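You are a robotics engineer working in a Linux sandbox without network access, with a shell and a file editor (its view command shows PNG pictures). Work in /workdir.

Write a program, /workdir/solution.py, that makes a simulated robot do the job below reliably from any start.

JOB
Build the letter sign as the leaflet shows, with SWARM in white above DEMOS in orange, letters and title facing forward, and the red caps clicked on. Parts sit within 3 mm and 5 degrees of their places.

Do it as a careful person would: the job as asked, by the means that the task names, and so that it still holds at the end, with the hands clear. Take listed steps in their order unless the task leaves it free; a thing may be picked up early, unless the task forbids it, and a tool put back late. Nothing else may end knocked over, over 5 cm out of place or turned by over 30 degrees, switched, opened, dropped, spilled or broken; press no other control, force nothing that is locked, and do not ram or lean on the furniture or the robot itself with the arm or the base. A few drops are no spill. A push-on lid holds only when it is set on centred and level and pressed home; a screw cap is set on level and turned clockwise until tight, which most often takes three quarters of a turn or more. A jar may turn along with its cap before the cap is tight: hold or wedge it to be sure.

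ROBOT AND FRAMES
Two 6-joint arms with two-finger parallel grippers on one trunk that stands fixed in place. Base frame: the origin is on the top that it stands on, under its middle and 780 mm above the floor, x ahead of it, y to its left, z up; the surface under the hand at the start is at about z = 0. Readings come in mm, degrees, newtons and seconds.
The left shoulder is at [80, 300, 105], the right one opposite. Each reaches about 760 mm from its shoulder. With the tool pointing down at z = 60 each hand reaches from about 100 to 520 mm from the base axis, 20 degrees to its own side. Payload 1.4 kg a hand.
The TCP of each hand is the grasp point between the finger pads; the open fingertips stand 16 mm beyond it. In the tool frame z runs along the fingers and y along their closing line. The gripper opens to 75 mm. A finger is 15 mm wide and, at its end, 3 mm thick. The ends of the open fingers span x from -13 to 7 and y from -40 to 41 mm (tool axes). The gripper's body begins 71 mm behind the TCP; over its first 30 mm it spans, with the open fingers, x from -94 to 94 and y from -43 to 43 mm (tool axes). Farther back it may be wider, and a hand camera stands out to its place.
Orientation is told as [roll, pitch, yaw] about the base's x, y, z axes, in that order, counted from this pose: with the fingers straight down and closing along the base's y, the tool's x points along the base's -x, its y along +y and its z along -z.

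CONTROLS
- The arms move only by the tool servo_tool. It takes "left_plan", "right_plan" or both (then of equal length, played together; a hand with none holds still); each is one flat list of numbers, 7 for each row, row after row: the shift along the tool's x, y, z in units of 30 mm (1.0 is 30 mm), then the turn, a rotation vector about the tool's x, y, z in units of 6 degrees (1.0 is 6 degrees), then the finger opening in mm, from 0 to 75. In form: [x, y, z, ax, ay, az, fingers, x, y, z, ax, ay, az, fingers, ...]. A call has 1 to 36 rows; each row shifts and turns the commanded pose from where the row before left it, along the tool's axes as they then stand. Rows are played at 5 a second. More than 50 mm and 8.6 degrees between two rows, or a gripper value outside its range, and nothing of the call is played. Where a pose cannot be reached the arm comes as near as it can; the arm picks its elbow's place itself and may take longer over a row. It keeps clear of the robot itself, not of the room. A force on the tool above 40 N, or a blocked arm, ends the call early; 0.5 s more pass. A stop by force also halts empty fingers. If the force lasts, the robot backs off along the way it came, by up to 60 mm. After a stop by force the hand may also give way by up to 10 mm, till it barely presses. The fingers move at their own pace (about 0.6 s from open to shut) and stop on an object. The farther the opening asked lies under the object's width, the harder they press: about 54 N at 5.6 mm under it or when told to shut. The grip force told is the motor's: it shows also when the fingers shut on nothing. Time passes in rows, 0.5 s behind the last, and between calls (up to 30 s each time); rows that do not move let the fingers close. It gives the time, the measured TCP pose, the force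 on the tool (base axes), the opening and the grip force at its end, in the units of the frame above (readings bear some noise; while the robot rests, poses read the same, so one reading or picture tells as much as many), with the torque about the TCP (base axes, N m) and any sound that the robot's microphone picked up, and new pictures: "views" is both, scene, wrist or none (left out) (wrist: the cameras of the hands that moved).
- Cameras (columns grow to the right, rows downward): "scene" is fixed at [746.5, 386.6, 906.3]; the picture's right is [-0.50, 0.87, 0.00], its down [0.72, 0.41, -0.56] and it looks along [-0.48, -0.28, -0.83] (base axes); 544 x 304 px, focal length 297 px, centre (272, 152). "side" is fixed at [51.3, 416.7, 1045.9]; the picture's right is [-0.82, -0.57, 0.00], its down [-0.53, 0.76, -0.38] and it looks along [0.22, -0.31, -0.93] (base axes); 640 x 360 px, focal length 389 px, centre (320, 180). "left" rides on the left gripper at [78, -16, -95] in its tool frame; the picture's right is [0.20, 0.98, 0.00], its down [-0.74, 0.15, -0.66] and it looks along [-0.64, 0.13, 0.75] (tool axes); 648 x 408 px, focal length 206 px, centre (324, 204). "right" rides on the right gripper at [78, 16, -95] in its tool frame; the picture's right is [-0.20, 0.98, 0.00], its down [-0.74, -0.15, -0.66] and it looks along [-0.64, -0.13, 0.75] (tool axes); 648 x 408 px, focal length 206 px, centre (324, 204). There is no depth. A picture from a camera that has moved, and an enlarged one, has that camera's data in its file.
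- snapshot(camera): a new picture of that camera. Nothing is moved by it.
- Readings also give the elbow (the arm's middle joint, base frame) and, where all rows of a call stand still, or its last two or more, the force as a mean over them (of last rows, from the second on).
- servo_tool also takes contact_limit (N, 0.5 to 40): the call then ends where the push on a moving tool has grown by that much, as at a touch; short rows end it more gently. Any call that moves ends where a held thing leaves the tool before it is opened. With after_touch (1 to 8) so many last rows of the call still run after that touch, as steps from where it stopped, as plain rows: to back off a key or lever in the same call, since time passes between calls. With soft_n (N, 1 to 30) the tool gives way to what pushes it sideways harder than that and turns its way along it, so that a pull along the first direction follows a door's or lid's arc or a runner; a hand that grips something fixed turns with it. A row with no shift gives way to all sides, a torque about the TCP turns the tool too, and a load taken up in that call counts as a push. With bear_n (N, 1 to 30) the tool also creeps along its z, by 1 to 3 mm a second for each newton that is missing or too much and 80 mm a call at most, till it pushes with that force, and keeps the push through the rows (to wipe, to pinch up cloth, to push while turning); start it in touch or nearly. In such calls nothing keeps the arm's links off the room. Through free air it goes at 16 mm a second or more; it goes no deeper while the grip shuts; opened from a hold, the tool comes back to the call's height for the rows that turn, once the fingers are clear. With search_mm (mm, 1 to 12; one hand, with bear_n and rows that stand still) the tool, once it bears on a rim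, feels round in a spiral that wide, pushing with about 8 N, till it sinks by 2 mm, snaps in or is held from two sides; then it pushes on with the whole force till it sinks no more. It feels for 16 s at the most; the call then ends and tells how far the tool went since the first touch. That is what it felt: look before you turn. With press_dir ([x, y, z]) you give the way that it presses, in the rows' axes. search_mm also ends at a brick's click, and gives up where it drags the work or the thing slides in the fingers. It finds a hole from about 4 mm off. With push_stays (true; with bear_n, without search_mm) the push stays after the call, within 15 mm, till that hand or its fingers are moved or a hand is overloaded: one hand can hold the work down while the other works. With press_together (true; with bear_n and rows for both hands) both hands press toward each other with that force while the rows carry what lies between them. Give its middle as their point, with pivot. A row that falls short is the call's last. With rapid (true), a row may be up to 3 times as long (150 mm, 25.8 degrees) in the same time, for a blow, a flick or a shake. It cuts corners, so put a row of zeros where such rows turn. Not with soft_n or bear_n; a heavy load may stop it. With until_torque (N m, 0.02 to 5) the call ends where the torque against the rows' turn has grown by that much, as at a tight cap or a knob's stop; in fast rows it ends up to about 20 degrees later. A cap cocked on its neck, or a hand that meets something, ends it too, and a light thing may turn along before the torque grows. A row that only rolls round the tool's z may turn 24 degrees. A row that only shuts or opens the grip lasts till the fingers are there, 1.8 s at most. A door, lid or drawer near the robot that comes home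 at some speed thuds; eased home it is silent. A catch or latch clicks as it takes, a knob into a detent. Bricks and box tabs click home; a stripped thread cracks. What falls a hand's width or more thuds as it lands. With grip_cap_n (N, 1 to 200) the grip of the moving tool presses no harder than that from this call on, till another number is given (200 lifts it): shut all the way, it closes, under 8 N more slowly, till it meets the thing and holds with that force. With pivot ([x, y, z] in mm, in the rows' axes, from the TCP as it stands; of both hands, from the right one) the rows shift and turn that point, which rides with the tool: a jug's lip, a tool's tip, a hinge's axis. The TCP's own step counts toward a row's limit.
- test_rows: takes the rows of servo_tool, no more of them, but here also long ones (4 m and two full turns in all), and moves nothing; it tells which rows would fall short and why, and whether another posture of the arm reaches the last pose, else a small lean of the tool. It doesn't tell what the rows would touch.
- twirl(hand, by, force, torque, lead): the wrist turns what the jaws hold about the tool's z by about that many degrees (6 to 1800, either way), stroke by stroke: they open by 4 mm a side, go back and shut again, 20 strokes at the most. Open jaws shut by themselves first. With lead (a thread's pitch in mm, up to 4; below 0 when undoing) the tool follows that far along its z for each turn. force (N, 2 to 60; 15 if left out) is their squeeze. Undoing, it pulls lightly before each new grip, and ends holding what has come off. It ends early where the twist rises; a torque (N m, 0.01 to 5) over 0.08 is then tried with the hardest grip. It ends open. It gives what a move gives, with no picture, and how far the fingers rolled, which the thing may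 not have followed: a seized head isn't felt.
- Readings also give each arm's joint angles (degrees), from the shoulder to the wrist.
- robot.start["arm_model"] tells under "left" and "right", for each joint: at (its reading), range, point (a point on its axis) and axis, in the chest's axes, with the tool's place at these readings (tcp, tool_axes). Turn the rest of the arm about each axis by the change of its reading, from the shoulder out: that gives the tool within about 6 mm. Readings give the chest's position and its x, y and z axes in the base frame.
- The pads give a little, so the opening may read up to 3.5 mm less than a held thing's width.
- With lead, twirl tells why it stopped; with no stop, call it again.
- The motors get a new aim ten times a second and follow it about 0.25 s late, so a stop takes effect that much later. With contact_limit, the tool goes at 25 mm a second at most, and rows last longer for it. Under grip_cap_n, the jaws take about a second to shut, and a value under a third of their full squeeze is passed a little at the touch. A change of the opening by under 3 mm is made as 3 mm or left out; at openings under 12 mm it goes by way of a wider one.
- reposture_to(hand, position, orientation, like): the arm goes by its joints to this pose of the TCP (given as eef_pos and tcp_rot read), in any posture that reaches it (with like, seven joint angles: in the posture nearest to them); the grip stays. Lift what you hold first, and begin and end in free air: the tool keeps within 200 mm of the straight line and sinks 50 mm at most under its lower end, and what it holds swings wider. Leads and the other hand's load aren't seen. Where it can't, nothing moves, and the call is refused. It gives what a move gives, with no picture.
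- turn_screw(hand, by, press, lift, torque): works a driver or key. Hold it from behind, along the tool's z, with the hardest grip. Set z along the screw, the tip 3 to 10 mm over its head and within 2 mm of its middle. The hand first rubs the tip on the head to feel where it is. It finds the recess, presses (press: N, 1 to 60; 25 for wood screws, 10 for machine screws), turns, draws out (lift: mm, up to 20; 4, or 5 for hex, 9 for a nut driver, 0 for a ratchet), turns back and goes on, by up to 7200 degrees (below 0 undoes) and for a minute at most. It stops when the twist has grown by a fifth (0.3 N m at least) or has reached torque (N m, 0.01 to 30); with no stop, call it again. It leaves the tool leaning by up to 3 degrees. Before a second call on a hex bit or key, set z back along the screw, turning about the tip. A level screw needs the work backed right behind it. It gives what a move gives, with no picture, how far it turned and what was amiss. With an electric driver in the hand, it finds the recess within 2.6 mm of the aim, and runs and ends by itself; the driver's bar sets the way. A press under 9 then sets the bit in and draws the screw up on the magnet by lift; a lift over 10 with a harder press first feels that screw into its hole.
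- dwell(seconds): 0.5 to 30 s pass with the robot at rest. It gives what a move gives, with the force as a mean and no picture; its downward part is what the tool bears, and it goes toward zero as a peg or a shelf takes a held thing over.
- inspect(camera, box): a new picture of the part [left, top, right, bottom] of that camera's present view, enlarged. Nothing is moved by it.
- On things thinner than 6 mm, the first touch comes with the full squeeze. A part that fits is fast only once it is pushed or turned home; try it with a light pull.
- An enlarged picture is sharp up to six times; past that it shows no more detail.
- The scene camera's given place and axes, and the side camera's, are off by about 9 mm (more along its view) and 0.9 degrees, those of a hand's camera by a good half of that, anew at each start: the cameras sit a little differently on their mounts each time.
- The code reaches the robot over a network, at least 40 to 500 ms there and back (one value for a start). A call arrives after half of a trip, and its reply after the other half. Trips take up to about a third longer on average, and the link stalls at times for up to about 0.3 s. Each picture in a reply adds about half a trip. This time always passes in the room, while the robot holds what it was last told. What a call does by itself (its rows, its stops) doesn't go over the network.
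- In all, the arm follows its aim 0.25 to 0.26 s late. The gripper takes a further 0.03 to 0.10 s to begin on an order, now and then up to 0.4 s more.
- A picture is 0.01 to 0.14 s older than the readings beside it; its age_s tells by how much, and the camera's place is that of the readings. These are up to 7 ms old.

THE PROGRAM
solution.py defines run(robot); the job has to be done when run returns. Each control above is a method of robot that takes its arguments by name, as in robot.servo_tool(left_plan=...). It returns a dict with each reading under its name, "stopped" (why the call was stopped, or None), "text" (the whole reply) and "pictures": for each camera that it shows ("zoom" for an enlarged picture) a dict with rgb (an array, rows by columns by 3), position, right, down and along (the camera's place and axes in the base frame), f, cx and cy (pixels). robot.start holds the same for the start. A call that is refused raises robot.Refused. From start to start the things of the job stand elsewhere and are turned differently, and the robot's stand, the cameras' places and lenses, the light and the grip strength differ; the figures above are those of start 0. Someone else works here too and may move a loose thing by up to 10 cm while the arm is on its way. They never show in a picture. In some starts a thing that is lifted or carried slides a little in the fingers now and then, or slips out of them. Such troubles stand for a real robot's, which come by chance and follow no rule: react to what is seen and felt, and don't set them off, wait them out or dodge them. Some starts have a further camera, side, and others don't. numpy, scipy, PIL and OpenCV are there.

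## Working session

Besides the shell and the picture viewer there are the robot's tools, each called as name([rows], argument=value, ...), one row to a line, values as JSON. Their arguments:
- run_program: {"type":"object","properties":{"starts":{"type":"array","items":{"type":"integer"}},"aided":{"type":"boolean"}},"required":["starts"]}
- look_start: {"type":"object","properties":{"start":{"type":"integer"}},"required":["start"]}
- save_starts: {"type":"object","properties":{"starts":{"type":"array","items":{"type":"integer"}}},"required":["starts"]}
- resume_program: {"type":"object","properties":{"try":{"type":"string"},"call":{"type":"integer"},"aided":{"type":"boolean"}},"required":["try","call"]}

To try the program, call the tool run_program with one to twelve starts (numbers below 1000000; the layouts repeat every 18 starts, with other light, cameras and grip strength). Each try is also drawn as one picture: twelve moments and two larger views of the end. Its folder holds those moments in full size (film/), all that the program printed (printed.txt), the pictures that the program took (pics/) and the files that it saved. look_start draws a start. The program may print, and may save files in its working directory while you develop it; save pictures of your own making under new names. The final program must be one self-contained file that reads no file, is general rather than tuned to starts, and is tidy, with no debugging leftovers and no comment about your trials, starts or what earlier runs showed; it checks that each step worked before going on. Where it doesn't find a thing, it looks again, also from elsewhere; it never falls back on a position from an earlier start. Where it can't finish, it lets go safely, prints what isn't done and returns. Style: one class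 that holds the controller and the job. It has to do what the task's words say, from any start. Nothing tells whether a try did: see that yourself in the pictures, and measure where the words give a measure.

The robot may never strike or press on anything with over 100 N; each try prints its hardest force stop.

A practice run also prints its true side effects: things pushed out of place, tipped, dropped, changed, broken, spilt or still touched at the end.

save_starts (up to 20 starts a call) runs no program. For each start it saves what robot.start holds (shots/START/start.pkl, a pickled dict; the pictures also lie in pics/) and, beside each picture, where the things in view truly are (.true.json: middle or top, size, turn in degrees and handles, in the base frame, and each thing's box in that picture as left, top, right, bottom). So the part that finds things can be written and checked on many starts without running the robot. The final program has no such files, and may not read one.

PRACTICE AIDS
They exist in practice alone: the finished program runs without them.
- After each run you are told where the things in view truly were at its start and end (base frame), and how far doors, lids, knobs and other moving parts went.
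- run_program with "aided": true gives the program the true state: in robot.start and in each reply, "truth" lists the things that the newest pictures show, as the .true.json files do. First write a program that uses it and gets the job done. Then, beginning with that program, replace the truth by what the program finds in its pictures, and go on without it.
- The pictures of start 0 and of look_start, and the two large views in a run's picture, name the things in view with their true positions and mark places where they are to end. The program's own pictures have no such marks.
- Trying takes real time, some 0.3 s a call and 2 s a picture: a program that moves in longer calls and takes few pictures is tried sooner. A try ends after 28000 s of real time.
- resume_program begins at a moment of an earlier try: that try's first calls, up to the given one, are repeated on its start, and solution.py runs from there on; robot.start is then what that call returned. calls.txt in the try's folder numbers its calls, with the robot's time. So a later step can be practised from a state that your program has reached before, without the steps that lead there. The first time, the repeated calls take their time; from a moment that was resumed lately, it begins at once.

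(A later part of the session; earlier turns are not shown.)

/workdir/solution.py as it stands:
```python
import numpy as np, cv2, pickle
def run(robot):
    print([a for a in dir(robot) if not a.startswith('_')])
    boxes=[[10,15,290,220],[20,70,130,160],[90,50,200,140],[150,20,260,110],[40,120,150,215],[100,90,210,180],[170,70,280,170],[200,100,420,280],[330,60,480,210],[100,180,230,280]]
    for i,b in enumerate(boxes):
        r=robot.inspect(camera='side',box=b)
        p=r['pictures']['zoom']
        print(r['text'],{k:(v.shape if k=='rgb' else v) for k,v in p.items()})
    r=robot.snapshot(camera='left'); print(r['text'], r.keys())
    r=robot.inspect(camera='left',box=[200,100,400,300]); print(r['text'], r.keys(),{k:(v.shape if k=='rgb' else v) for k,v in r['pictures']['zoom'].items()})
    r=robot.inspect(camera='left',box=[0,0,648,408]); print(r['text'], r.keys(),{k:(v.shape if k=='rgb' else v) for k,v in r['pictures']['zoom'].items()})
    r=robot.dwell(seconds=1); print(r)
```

View /workdir/v/a.png

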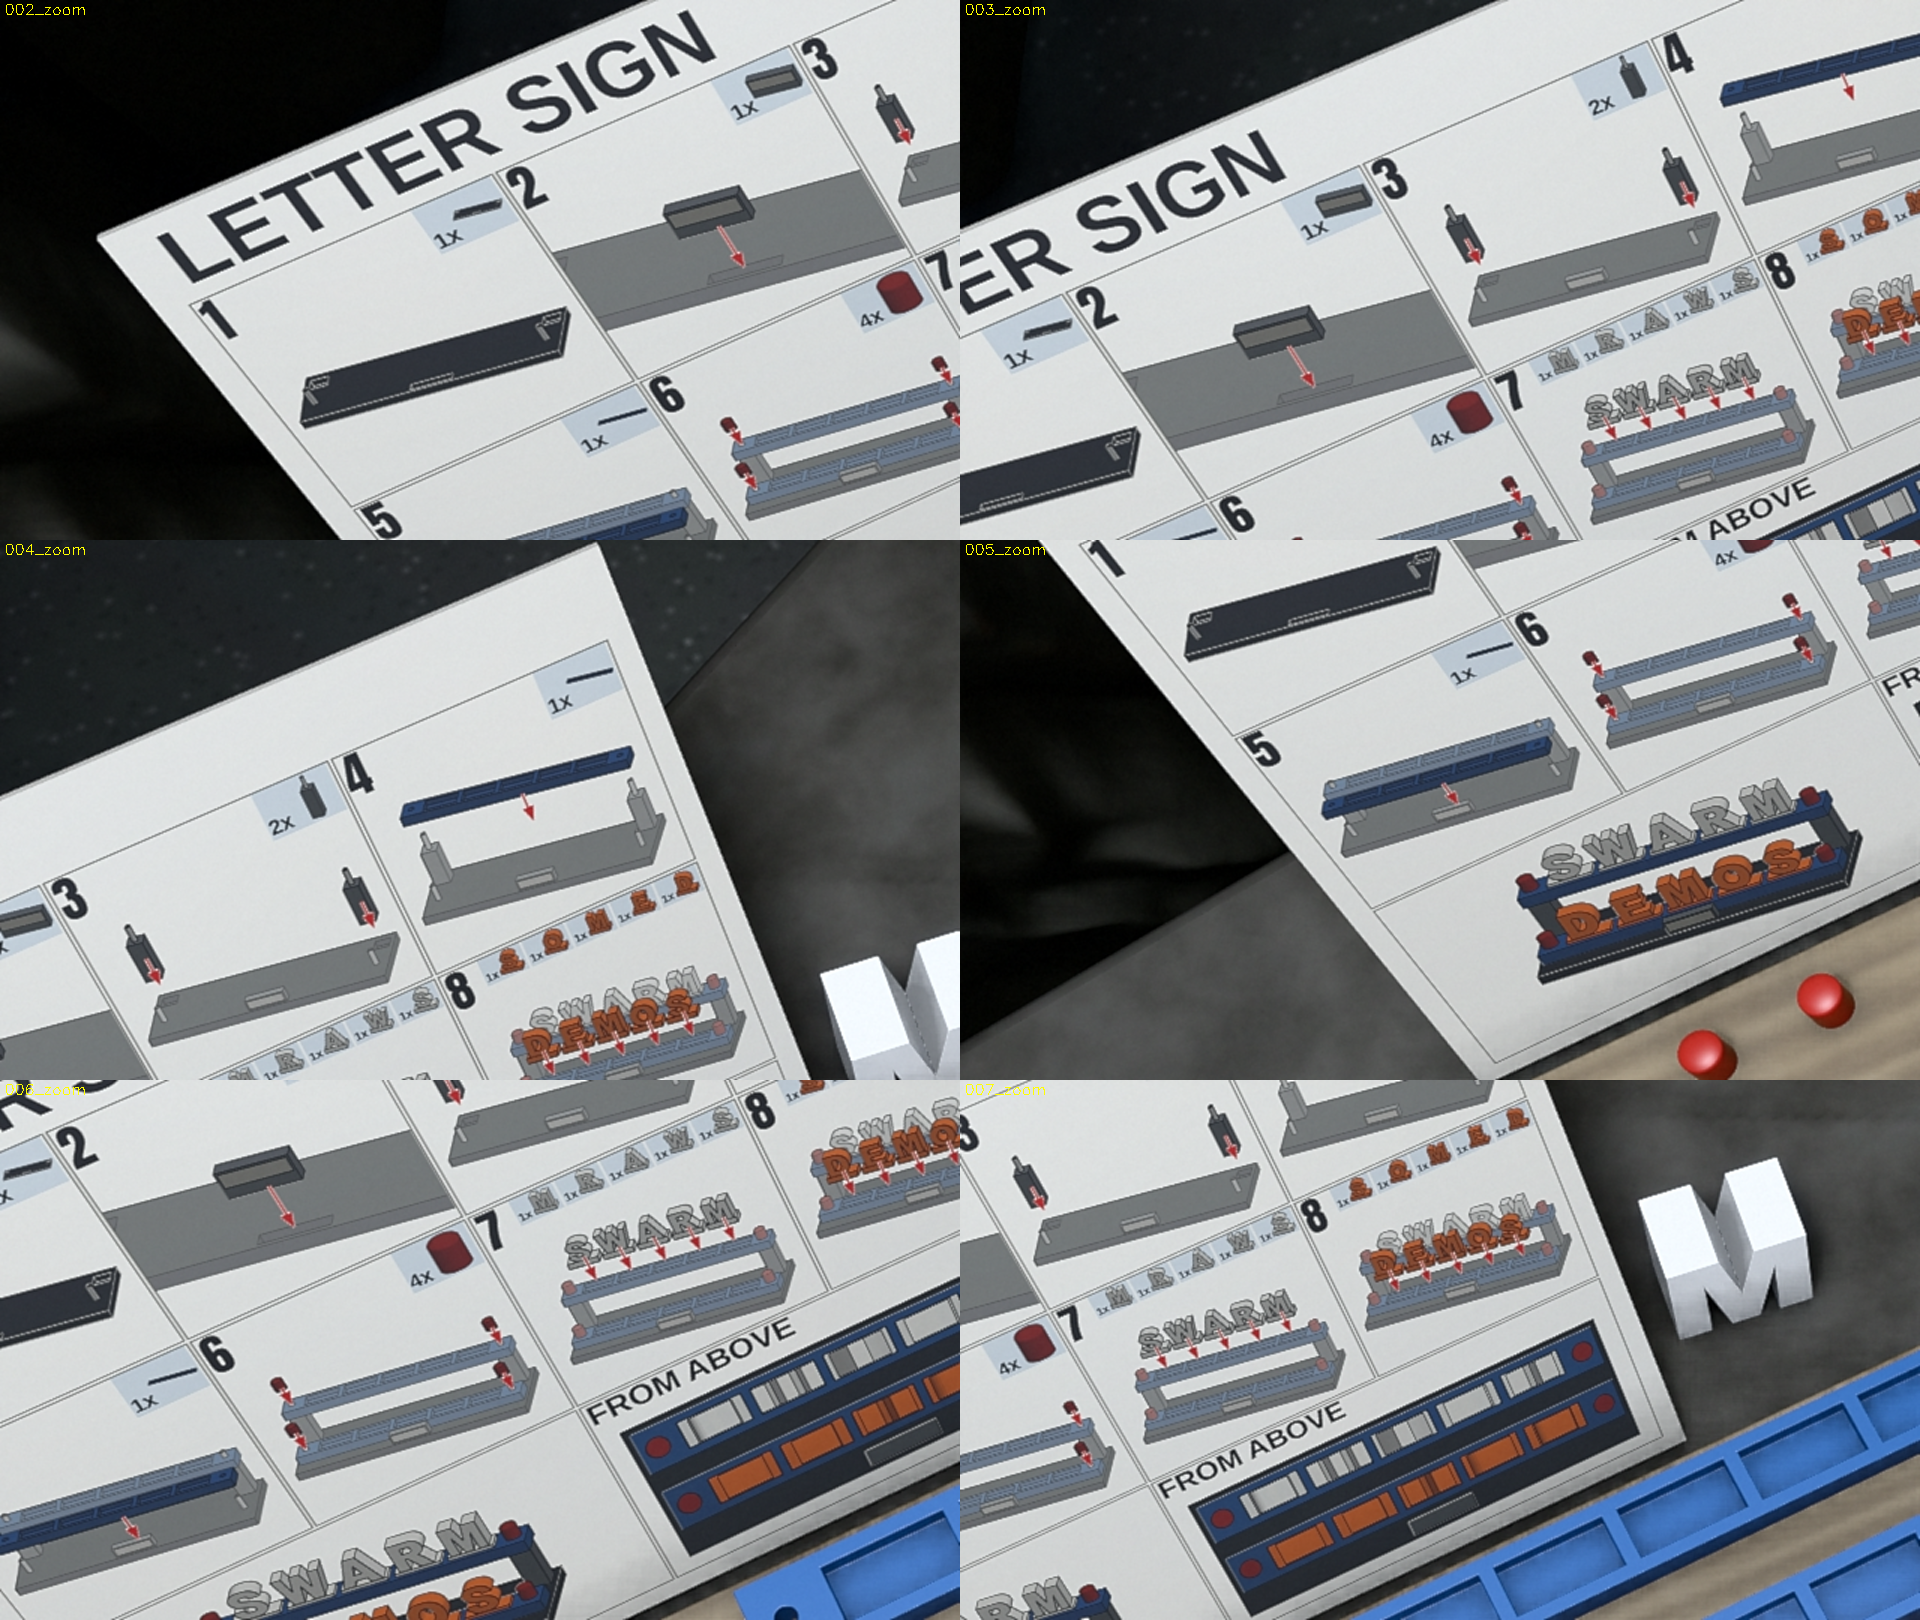

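View /workdir/v/b.png

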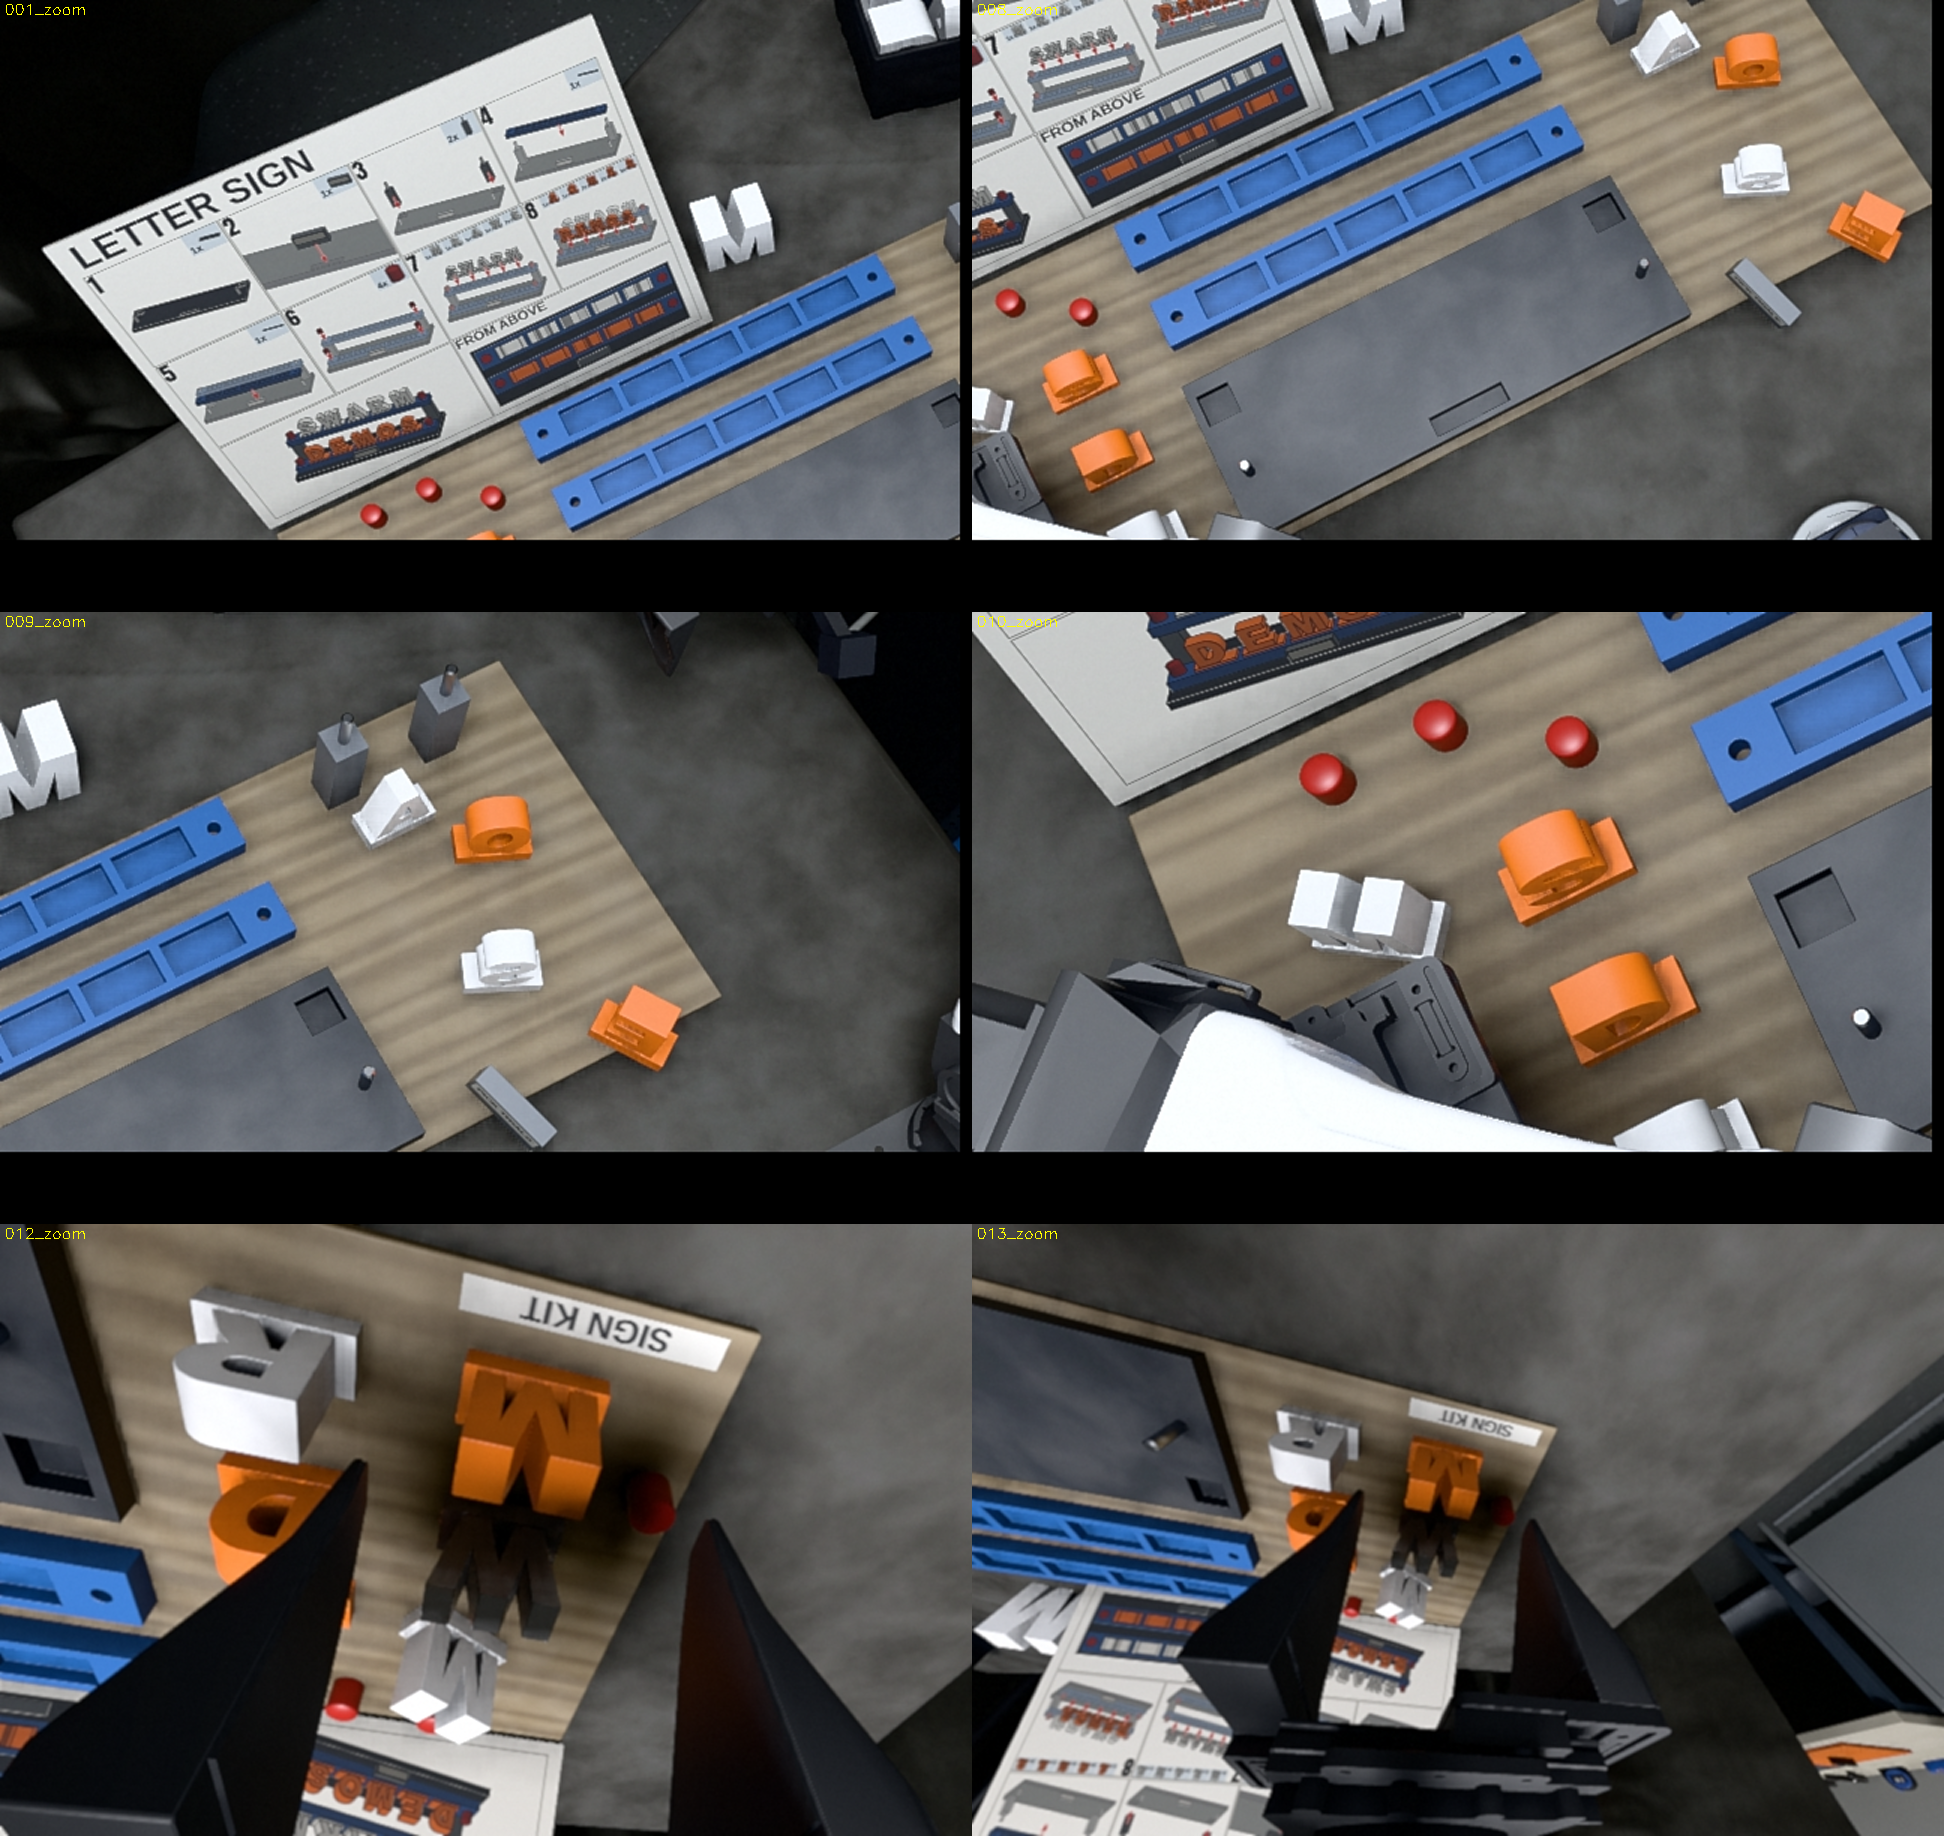

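View /workdir/runs/002_start1/film.png

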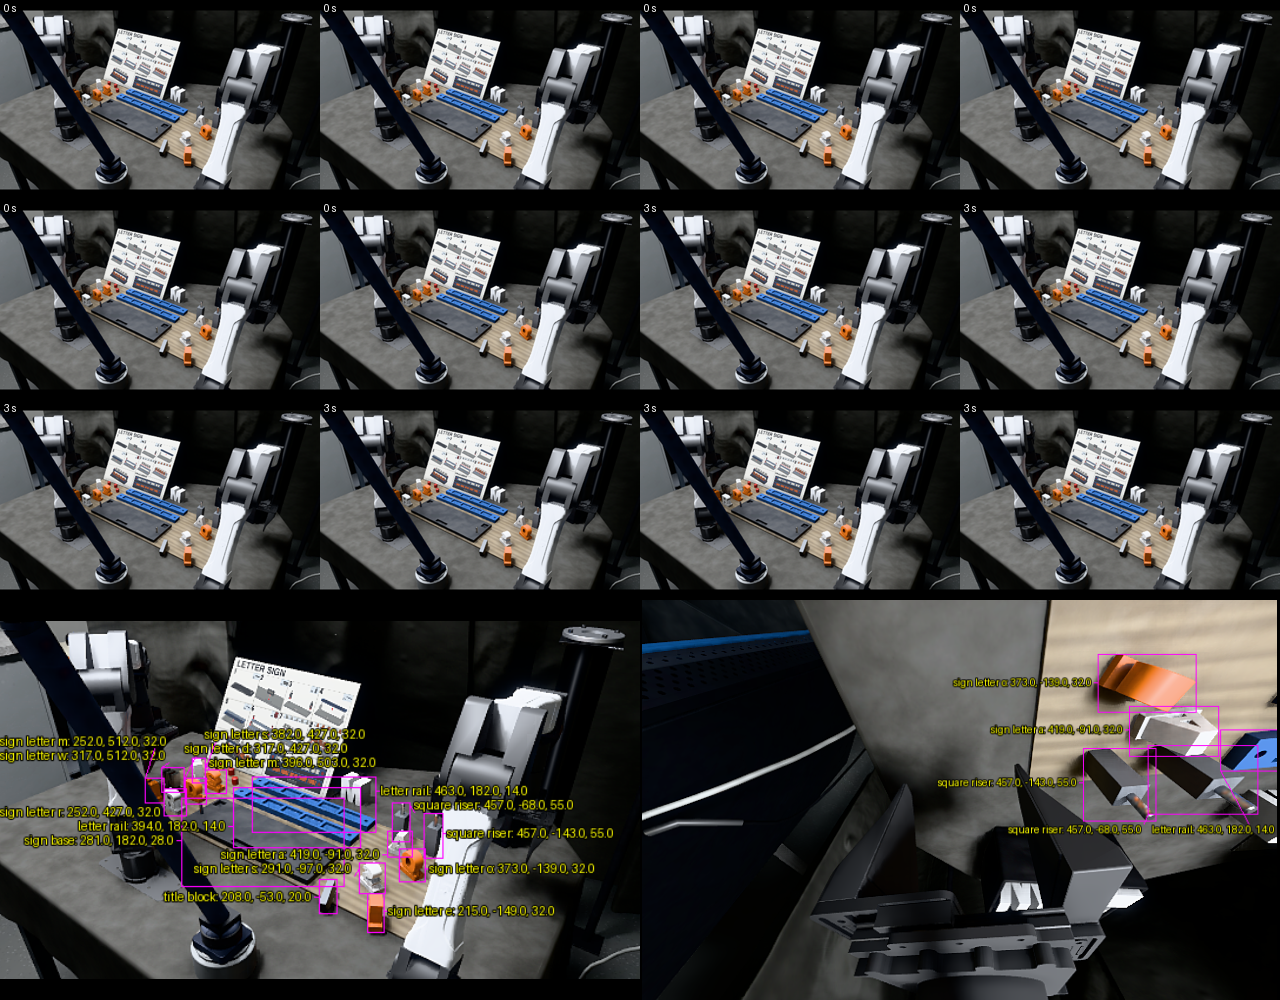

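```bash
cd /workdir/dev; cat > lib0.py <<'E'
import numpy as np, cv2, pickle, time, os
from scipy.spatial.transform import Rotation as Ro
np.set_printoptions(precision=2,suppress=True,linewidth=160)
DOWN=np.diag([-1.,1,-1])
def rx(a): return Ro.from_euler('x',a,degrees=True).as_matrix()
def ry(a): return Ro.from_euler('y',a,degrees=True).as_matrix()
def rz(a): return Ro.from_euler('z',a,degrees=True).as_matrix()
def pose(R,p):
    T=np.eye(4);T[:3,:3]=R;T[:3,3]=p;return T
def rpy(r): return Ro.from_euler('xyz',r,degrees=True).as_matrix()@DOWN
SG={'left':np.array([-1,1,1,1,1,1.]),'right':np.array([1,1,1,1,-1,-1.])}
def canon(side,j):
    j=np.array(j,float)[[0,1,3,4,5,6]]-np.array([0,0,90,90,90,0])
    return j*SG[side]
def tr(x,y,z): return pose(np.eye(3),[x,y,z])
def ro(R): return pose(R,[0,0,0])
def fk(side,q):
    y=300 if side=='left' else -300
    return tr(60,y,105)@ro(rz(q[0]))@tr(20,0,0)@ro(ry(q[1]))@tr(0,0,264)@ro(ry(q[2]))@tr(245,0,60)@ro(ry(q[3]))@tr(0,0,-74)@ro(rx(q[4]))@ro(rz(q[5]))@tr(-44,0,-166.3)@ro(DOWN)
def ik(side,T):
    R=T[:3,:3];w=T[:3,3]+R@[-44,0,-166.3]-[60,300 if side=='left' else -300,105]
    q1=np.degrees(np.arctan2(w[1],w[0]))
    ph,q5,q6=Ro.from_matrix(rz(-q1)@R@DOWN).as_euler('YXZ',degrees=True)
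    v=rz(-q1)@w+ry(ph)@[0,0,74]-[20,0,0]
    L=np.hypot(245,60);d=np.hypot(v[0],v[2]);c=(d*d-264**2-L*L)/(2*264*L)
    if abs(c)>1: return None
    e=np.arccos(c);q2=np.degrees(np.arctan2(v[0],v[2])-np.arctan2(L*np.sin(e),264+L*np.cos(e)))
    q3=np.degrees(e-np.arctan2(245,60))
    return np.array([q1,q2,q3,ph-q2-q3,q5,q6])
LO=np.array([-148,-88,-88,-178,-88,-118.]);HI=np.array([148,118,85,-2,88,118.])
def ok(side,T):
    q=ik(side,T); return q is not None and (q>LO).all() and (q<HI).all()
def meas(r,side): return pose(rpy(r[side+'_tcp_rot']),r[side+'_eef_pos'])
def rows(A,B,grip,step=40,rot=8):
    D=np.linalg.inv(A)@B; rv=Ro.from_matrix(D[:3,:3]).as_rotvec(degrees=True)
    n=int(max(1,np.ceil(np.linalg.norm(D[:3,3])/step),np.ceil(np.linalg.norm(rv)/rot)))
    out=[];P=A
    for i in range(1,n+1):
        Q=A@pose(Ro.from_rotvec(rv*i/n,degrees=True).as_matrix(),D[:3,3]*i/n)
        d=np.linalg.inv(P)@Q
        out+=list(d[:3,3]/30)+list(Ro.from_matrix(d[:3,:3]).as_rotvec(degrees=True)/6)+[grip];P=Q
    return [float(x) for x in out]
def err(A,B):
    return B[:3,3]-A[:3,3],Ro.from_matrix(B[:3,:3]@A[:3,:3].T).as_rotvec(degrees=True)
E
cat > e1.py <<'E'
def run(robot):
    print(os.getcwd(),os.cpu_count())
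    t=time.time(); a=np.random.rand(500,500); 
    for i in range(10): a@a
    s=0
    for i in range(3000000): s+=i
    print('cpu',time.time()-t)
    r=robot.start; side='left'
    def show(tag,C,r):
        M=meas(r,side); e=err(C,M); q=canon(side,r[side+'_joint angles'])
        print(tag,'t',r['time'],'meas-cmd',e[0],e[1],'dq',q-ik(side,C),'F',r[side+'_force'],r['stopped'],'fk',err(fk(side,q),M)[0],'real %.2f'%(time.time()-t0))
    C=meas(r,side)
    for i in range(3):
        t0=time.time(); r=robot.servo_tool(left_plan=[0,0,0,0,0,0,75]); show('zero',C,r)
    for d in [(-100,-100,20),(0,0,-20),(0,0,20)]+[(1,0,0)]*6+[(-1,0,0)]*8+[(0,1,0)]*8+[(0,-1,0)]*8+[(0,0,1)]*8+[(0,0,-1)]*8+[(0,0,0)]*2+[(30,0,0),(-30,0,0),(0,30,0),(0,-30,0),(0,0,-30),(0,0,30)]:
        N=tr(*d)@C
        t0=time.time(); r=robot.servo_tool(left_plan=rows(C,N,75)); C=N; show(str(d),C,r)
    print(r['text'])
    t0=time.time(); r=robot.dwell(seconds=3); show('dwell',C,r)
    t0=time.time(); r=robot.snapshot(camera='left'); print('snap',time.time()-t0)
    t0=time.time(); r=robot.inspect(camera='left',box=[200,100,400,300]); print('insp',time.time()-t0)
    t0=time.time(); r=robot.snapshot(camera='scene'); print('snap',time.time()-t0)
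    t0=time.time(); r=robot.servo_tool(left_plan=[0,0,0,0,0,0,75]*30); show('zero30',C,r)
    t0=time.time(); r=robot.servo_tool(left_plan=[0,0,0,0,0,0,75],views='wrist'); show('wrist',C,r); print(r['pictures'].keys())
    t0=time.time(); r=robot.test_rows(left_plan=[0,0,-5,0,0,0,75]); print(r,time.time()-t0)
E
cat lib0.py e1.py > ../solution.py
```

```text
(no output)
```

run_program(starts=[3])

```text
start 3: the program ran to its end; ended at 65 s after 67 calls; force stops 0; side effects: none; picture: runs/003_start3/film.png
truly, at the start (base frame, mm): sign base middle [281.0, 82.0, 28.0], turned -90.0 degrees; title block middle [214.0, -131.0, 20.0], turned 25.0 degrees; letter rail middle [394.0, 82.0, 14.0], turned -90.0 degrees; letter rail middle [463.0, 82.0, 14.0], turned -90.0 degrees; square riser middle [457.0, -168.0, 55.0], turned -90.0 degrees; square riser middle [457.0, -243.0, 55.0], turned -90.0 degrees; sign letter s middle [254.0, -193.0, 32.0], turned -170.0 degrees; sign letter w middle [317.0, 412.0, 32.0], turned -90.0 degrees; sign letter a middle [340.0, -218.0, 32.0], turned -134.0 degrees; sign letter r middle [252.0, 327.0, 32.0], turned -90.0 degrees; sign letter m middle [382.0, 412.0, 32.0], turned -90.0 degrees; sign letter d middle [317.0, 327.0, 32.0], turned -90.0 degrees; sign letter e middle [252.0, -253.0, 32.0], turned -90.0 degrees; sign letter m middle [217.0, 401.0, 32.0], turned -137.0 degrees; sign letter o middle [401.0, -245.0, 32.0], turned -97.0 degrees; sign letter s middle [382.0, 327.0, 32.0], turned -90.0 degrees
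truly, at the end (base frame, mm): sign base middle [281.0, 82.0, 28.0], turned -90.0 degrees; title block middle [214.0, -131.0, 20.0], turned 25.0 degrees; letter rail middle [394.0, 82.0, 14.0], turned -90.0 degrees; letter rail middle [463.0, 82.0, 14.0], turned -90.0 degrees; square riser middle [457.0, -168.0, 55.0], turned -90.0 degrees; square riser middle [457.0, -243.0, 55.0], turned -90.0 degrees; sign letter s middle [254.0, -193.0, 32.0], turned -170.0 degrees; sign letter w middle [317.0, 412.0, 32.0], turned -90.0 degrees; sign letter a middle [340.0, -218.0, 32.0], turned -134.0 degrees; sign letter r middle [252.0, 327.0, 32.0], turned -90.0 degrees; sign letter m middle [382.0, 412.0, 32.0], turned -90.0 degrees; sign letter d middle [317.0, 327.0, 32.0], turned -90.0 degrees; sign letter e middle [252.0, -253.0, 32.0], turned -90.0 degrees; sign letter m middle [217.0, 401.0, 32.0], turned -137.0 degrees; sign letter o middle [401.0, -245.0, 32.0], turned -97.0 degrees; sign letter s middle [382.0, 327.0, 32.0], turned -90.0 degrees
0.25  0.12] real 0.63
(0, 30, 0) t 50.4 meas-cmd [-1.7 -3.   0. ] [ 0.1  0.9 -0.1] dq [-0.58  0.65 -0.47  0.81 -0.15  0.58] F [2.1, -0.7, 1.0] None fk [ 0.28 -0.04  0.19] real 0.61
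(0, -30, 0) t 51.2 meas-cmd [-4.2  2.2  2.1] [-0.1  0.2  0. ] dq [ 0.17 -0.79  0.45  0.5  -0.14 -0.17] F [-1.7, 0.5, -1.0] None fk [-0.27  0.25  0.08] real 0.60
(0, 0, -30) t 52.1 meas-cmd [-1.   1.5  5.8] [-0.3 -0.4  0. ] dq [ 0.27 -0.86 -0.48  0.8  -0.14 -0.27] F [-1.0, -0.2, 1.1] None fk [-0.18  0.13 -0.16] real 0.66
(0, 0, 30) t 53.0 meas-cmd [-0.6  1.6  1. ] [-0.3 -0.3  0. ] dq [ 0.27 -0.59  0.35 -0.2  -0.14 -0.27] F [-0.8, 0.8, -0.3] None fk [-0.1   0.34 -0.07] real 0.72
time: 53.0
left_eef_pos: [296.2, 196.1, 136.9]
left_tcp_rot: [-1.0, 0.0, 0.0]
left_force: [-0.8, 0.8, -0.3]
left_moment: [-0.04, 0.02, -0.03]
left_opening: 74.9
left_finger_force: 0.1
left_joint angles: [19.9, 5.5, 0.0, 96.1, 78.0, 89.1, 19.9]
left_elbow: [103.0, 285.0, 368.0]
right_eef_pos: [398.8, -295.1, 120.7]
right_tcp_rot: [0.6, 1.1, -0.3]
right_force: [0.4, 0.2, -0.5]
right_moment: [0.04, 0.01, -0.01]
right_opening: 74.9
right_finger_force: 0.0
right_joint angles: [0.4, 26.0, 0.0, 73.6, 81.4, 89.4, 0.7]
right_elbow: [196.1, -299.0, 342.1]
left joints allow a turn about the tool's z of: [150.0, -100.0]
chest position: [-0.1, -0.2, 105.0]
chest axes: [[1.0, 0.0, 0.0], [0.0, 1.0, 0.0], [0.0, 0.0, 1.0]]
dwell t 56.7 meas-cmd [-0.3  1.1  1. ] [-0.3 -0.4  0. ] dq [ 0.27 -0.59  0.35 -0.3  -0.14 -0.27] F [-1.4, -0.1, -0.6] None fk [-0.19 -0.02  0.  ] real 2.01
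snap 0.5625748634338379
insp 0.5564846992492676
snap 0.4205782413482666
zero30 t 64.1 meas-cmd [0.  0.8 1.2] [-0.3 -0.5  0. ] dq [ 0.17 -0.59  0.25 -0.2  -0.14 -0.27] F [-0.9, 0.4, -0.3] None fk [ 0.31  0.09 -0.24] real 4.19
wrist t 64.9 meas-cmd [0.  0.8 1.2] [-0.3 -0.5  0. ] dq [ 0.17 -0.59  0.25 -0.2  -0.14 -0.27] F [-0.8, 0.7, -1.3] None fk [ 0.31  0.09 -0.24] real 1.24
dict_keys(['left'])
{'stopped': None, 'text': 'left hand would fall short: row 1 (row 1: joint 4 at its end (1 is at the shoulder); short by 110.0 mm and 0.0 degrees; no clear posture reaches the last pose from here; it does with the tool turned by [0.0, -30.0, 0.0] degrees about the base axes)', 'left hand would fall short': 'row 1 (row 1: joint 4 at its end (1 is at the shoulder); short by 110.0 mm and 0.0 degrees; no clear posture reaches the last pose from here; it does with the tool turned by [0.0, -30.0, 0.0] degrees about the base axes)', 'pictures': {}} 0.22092342376708984
```

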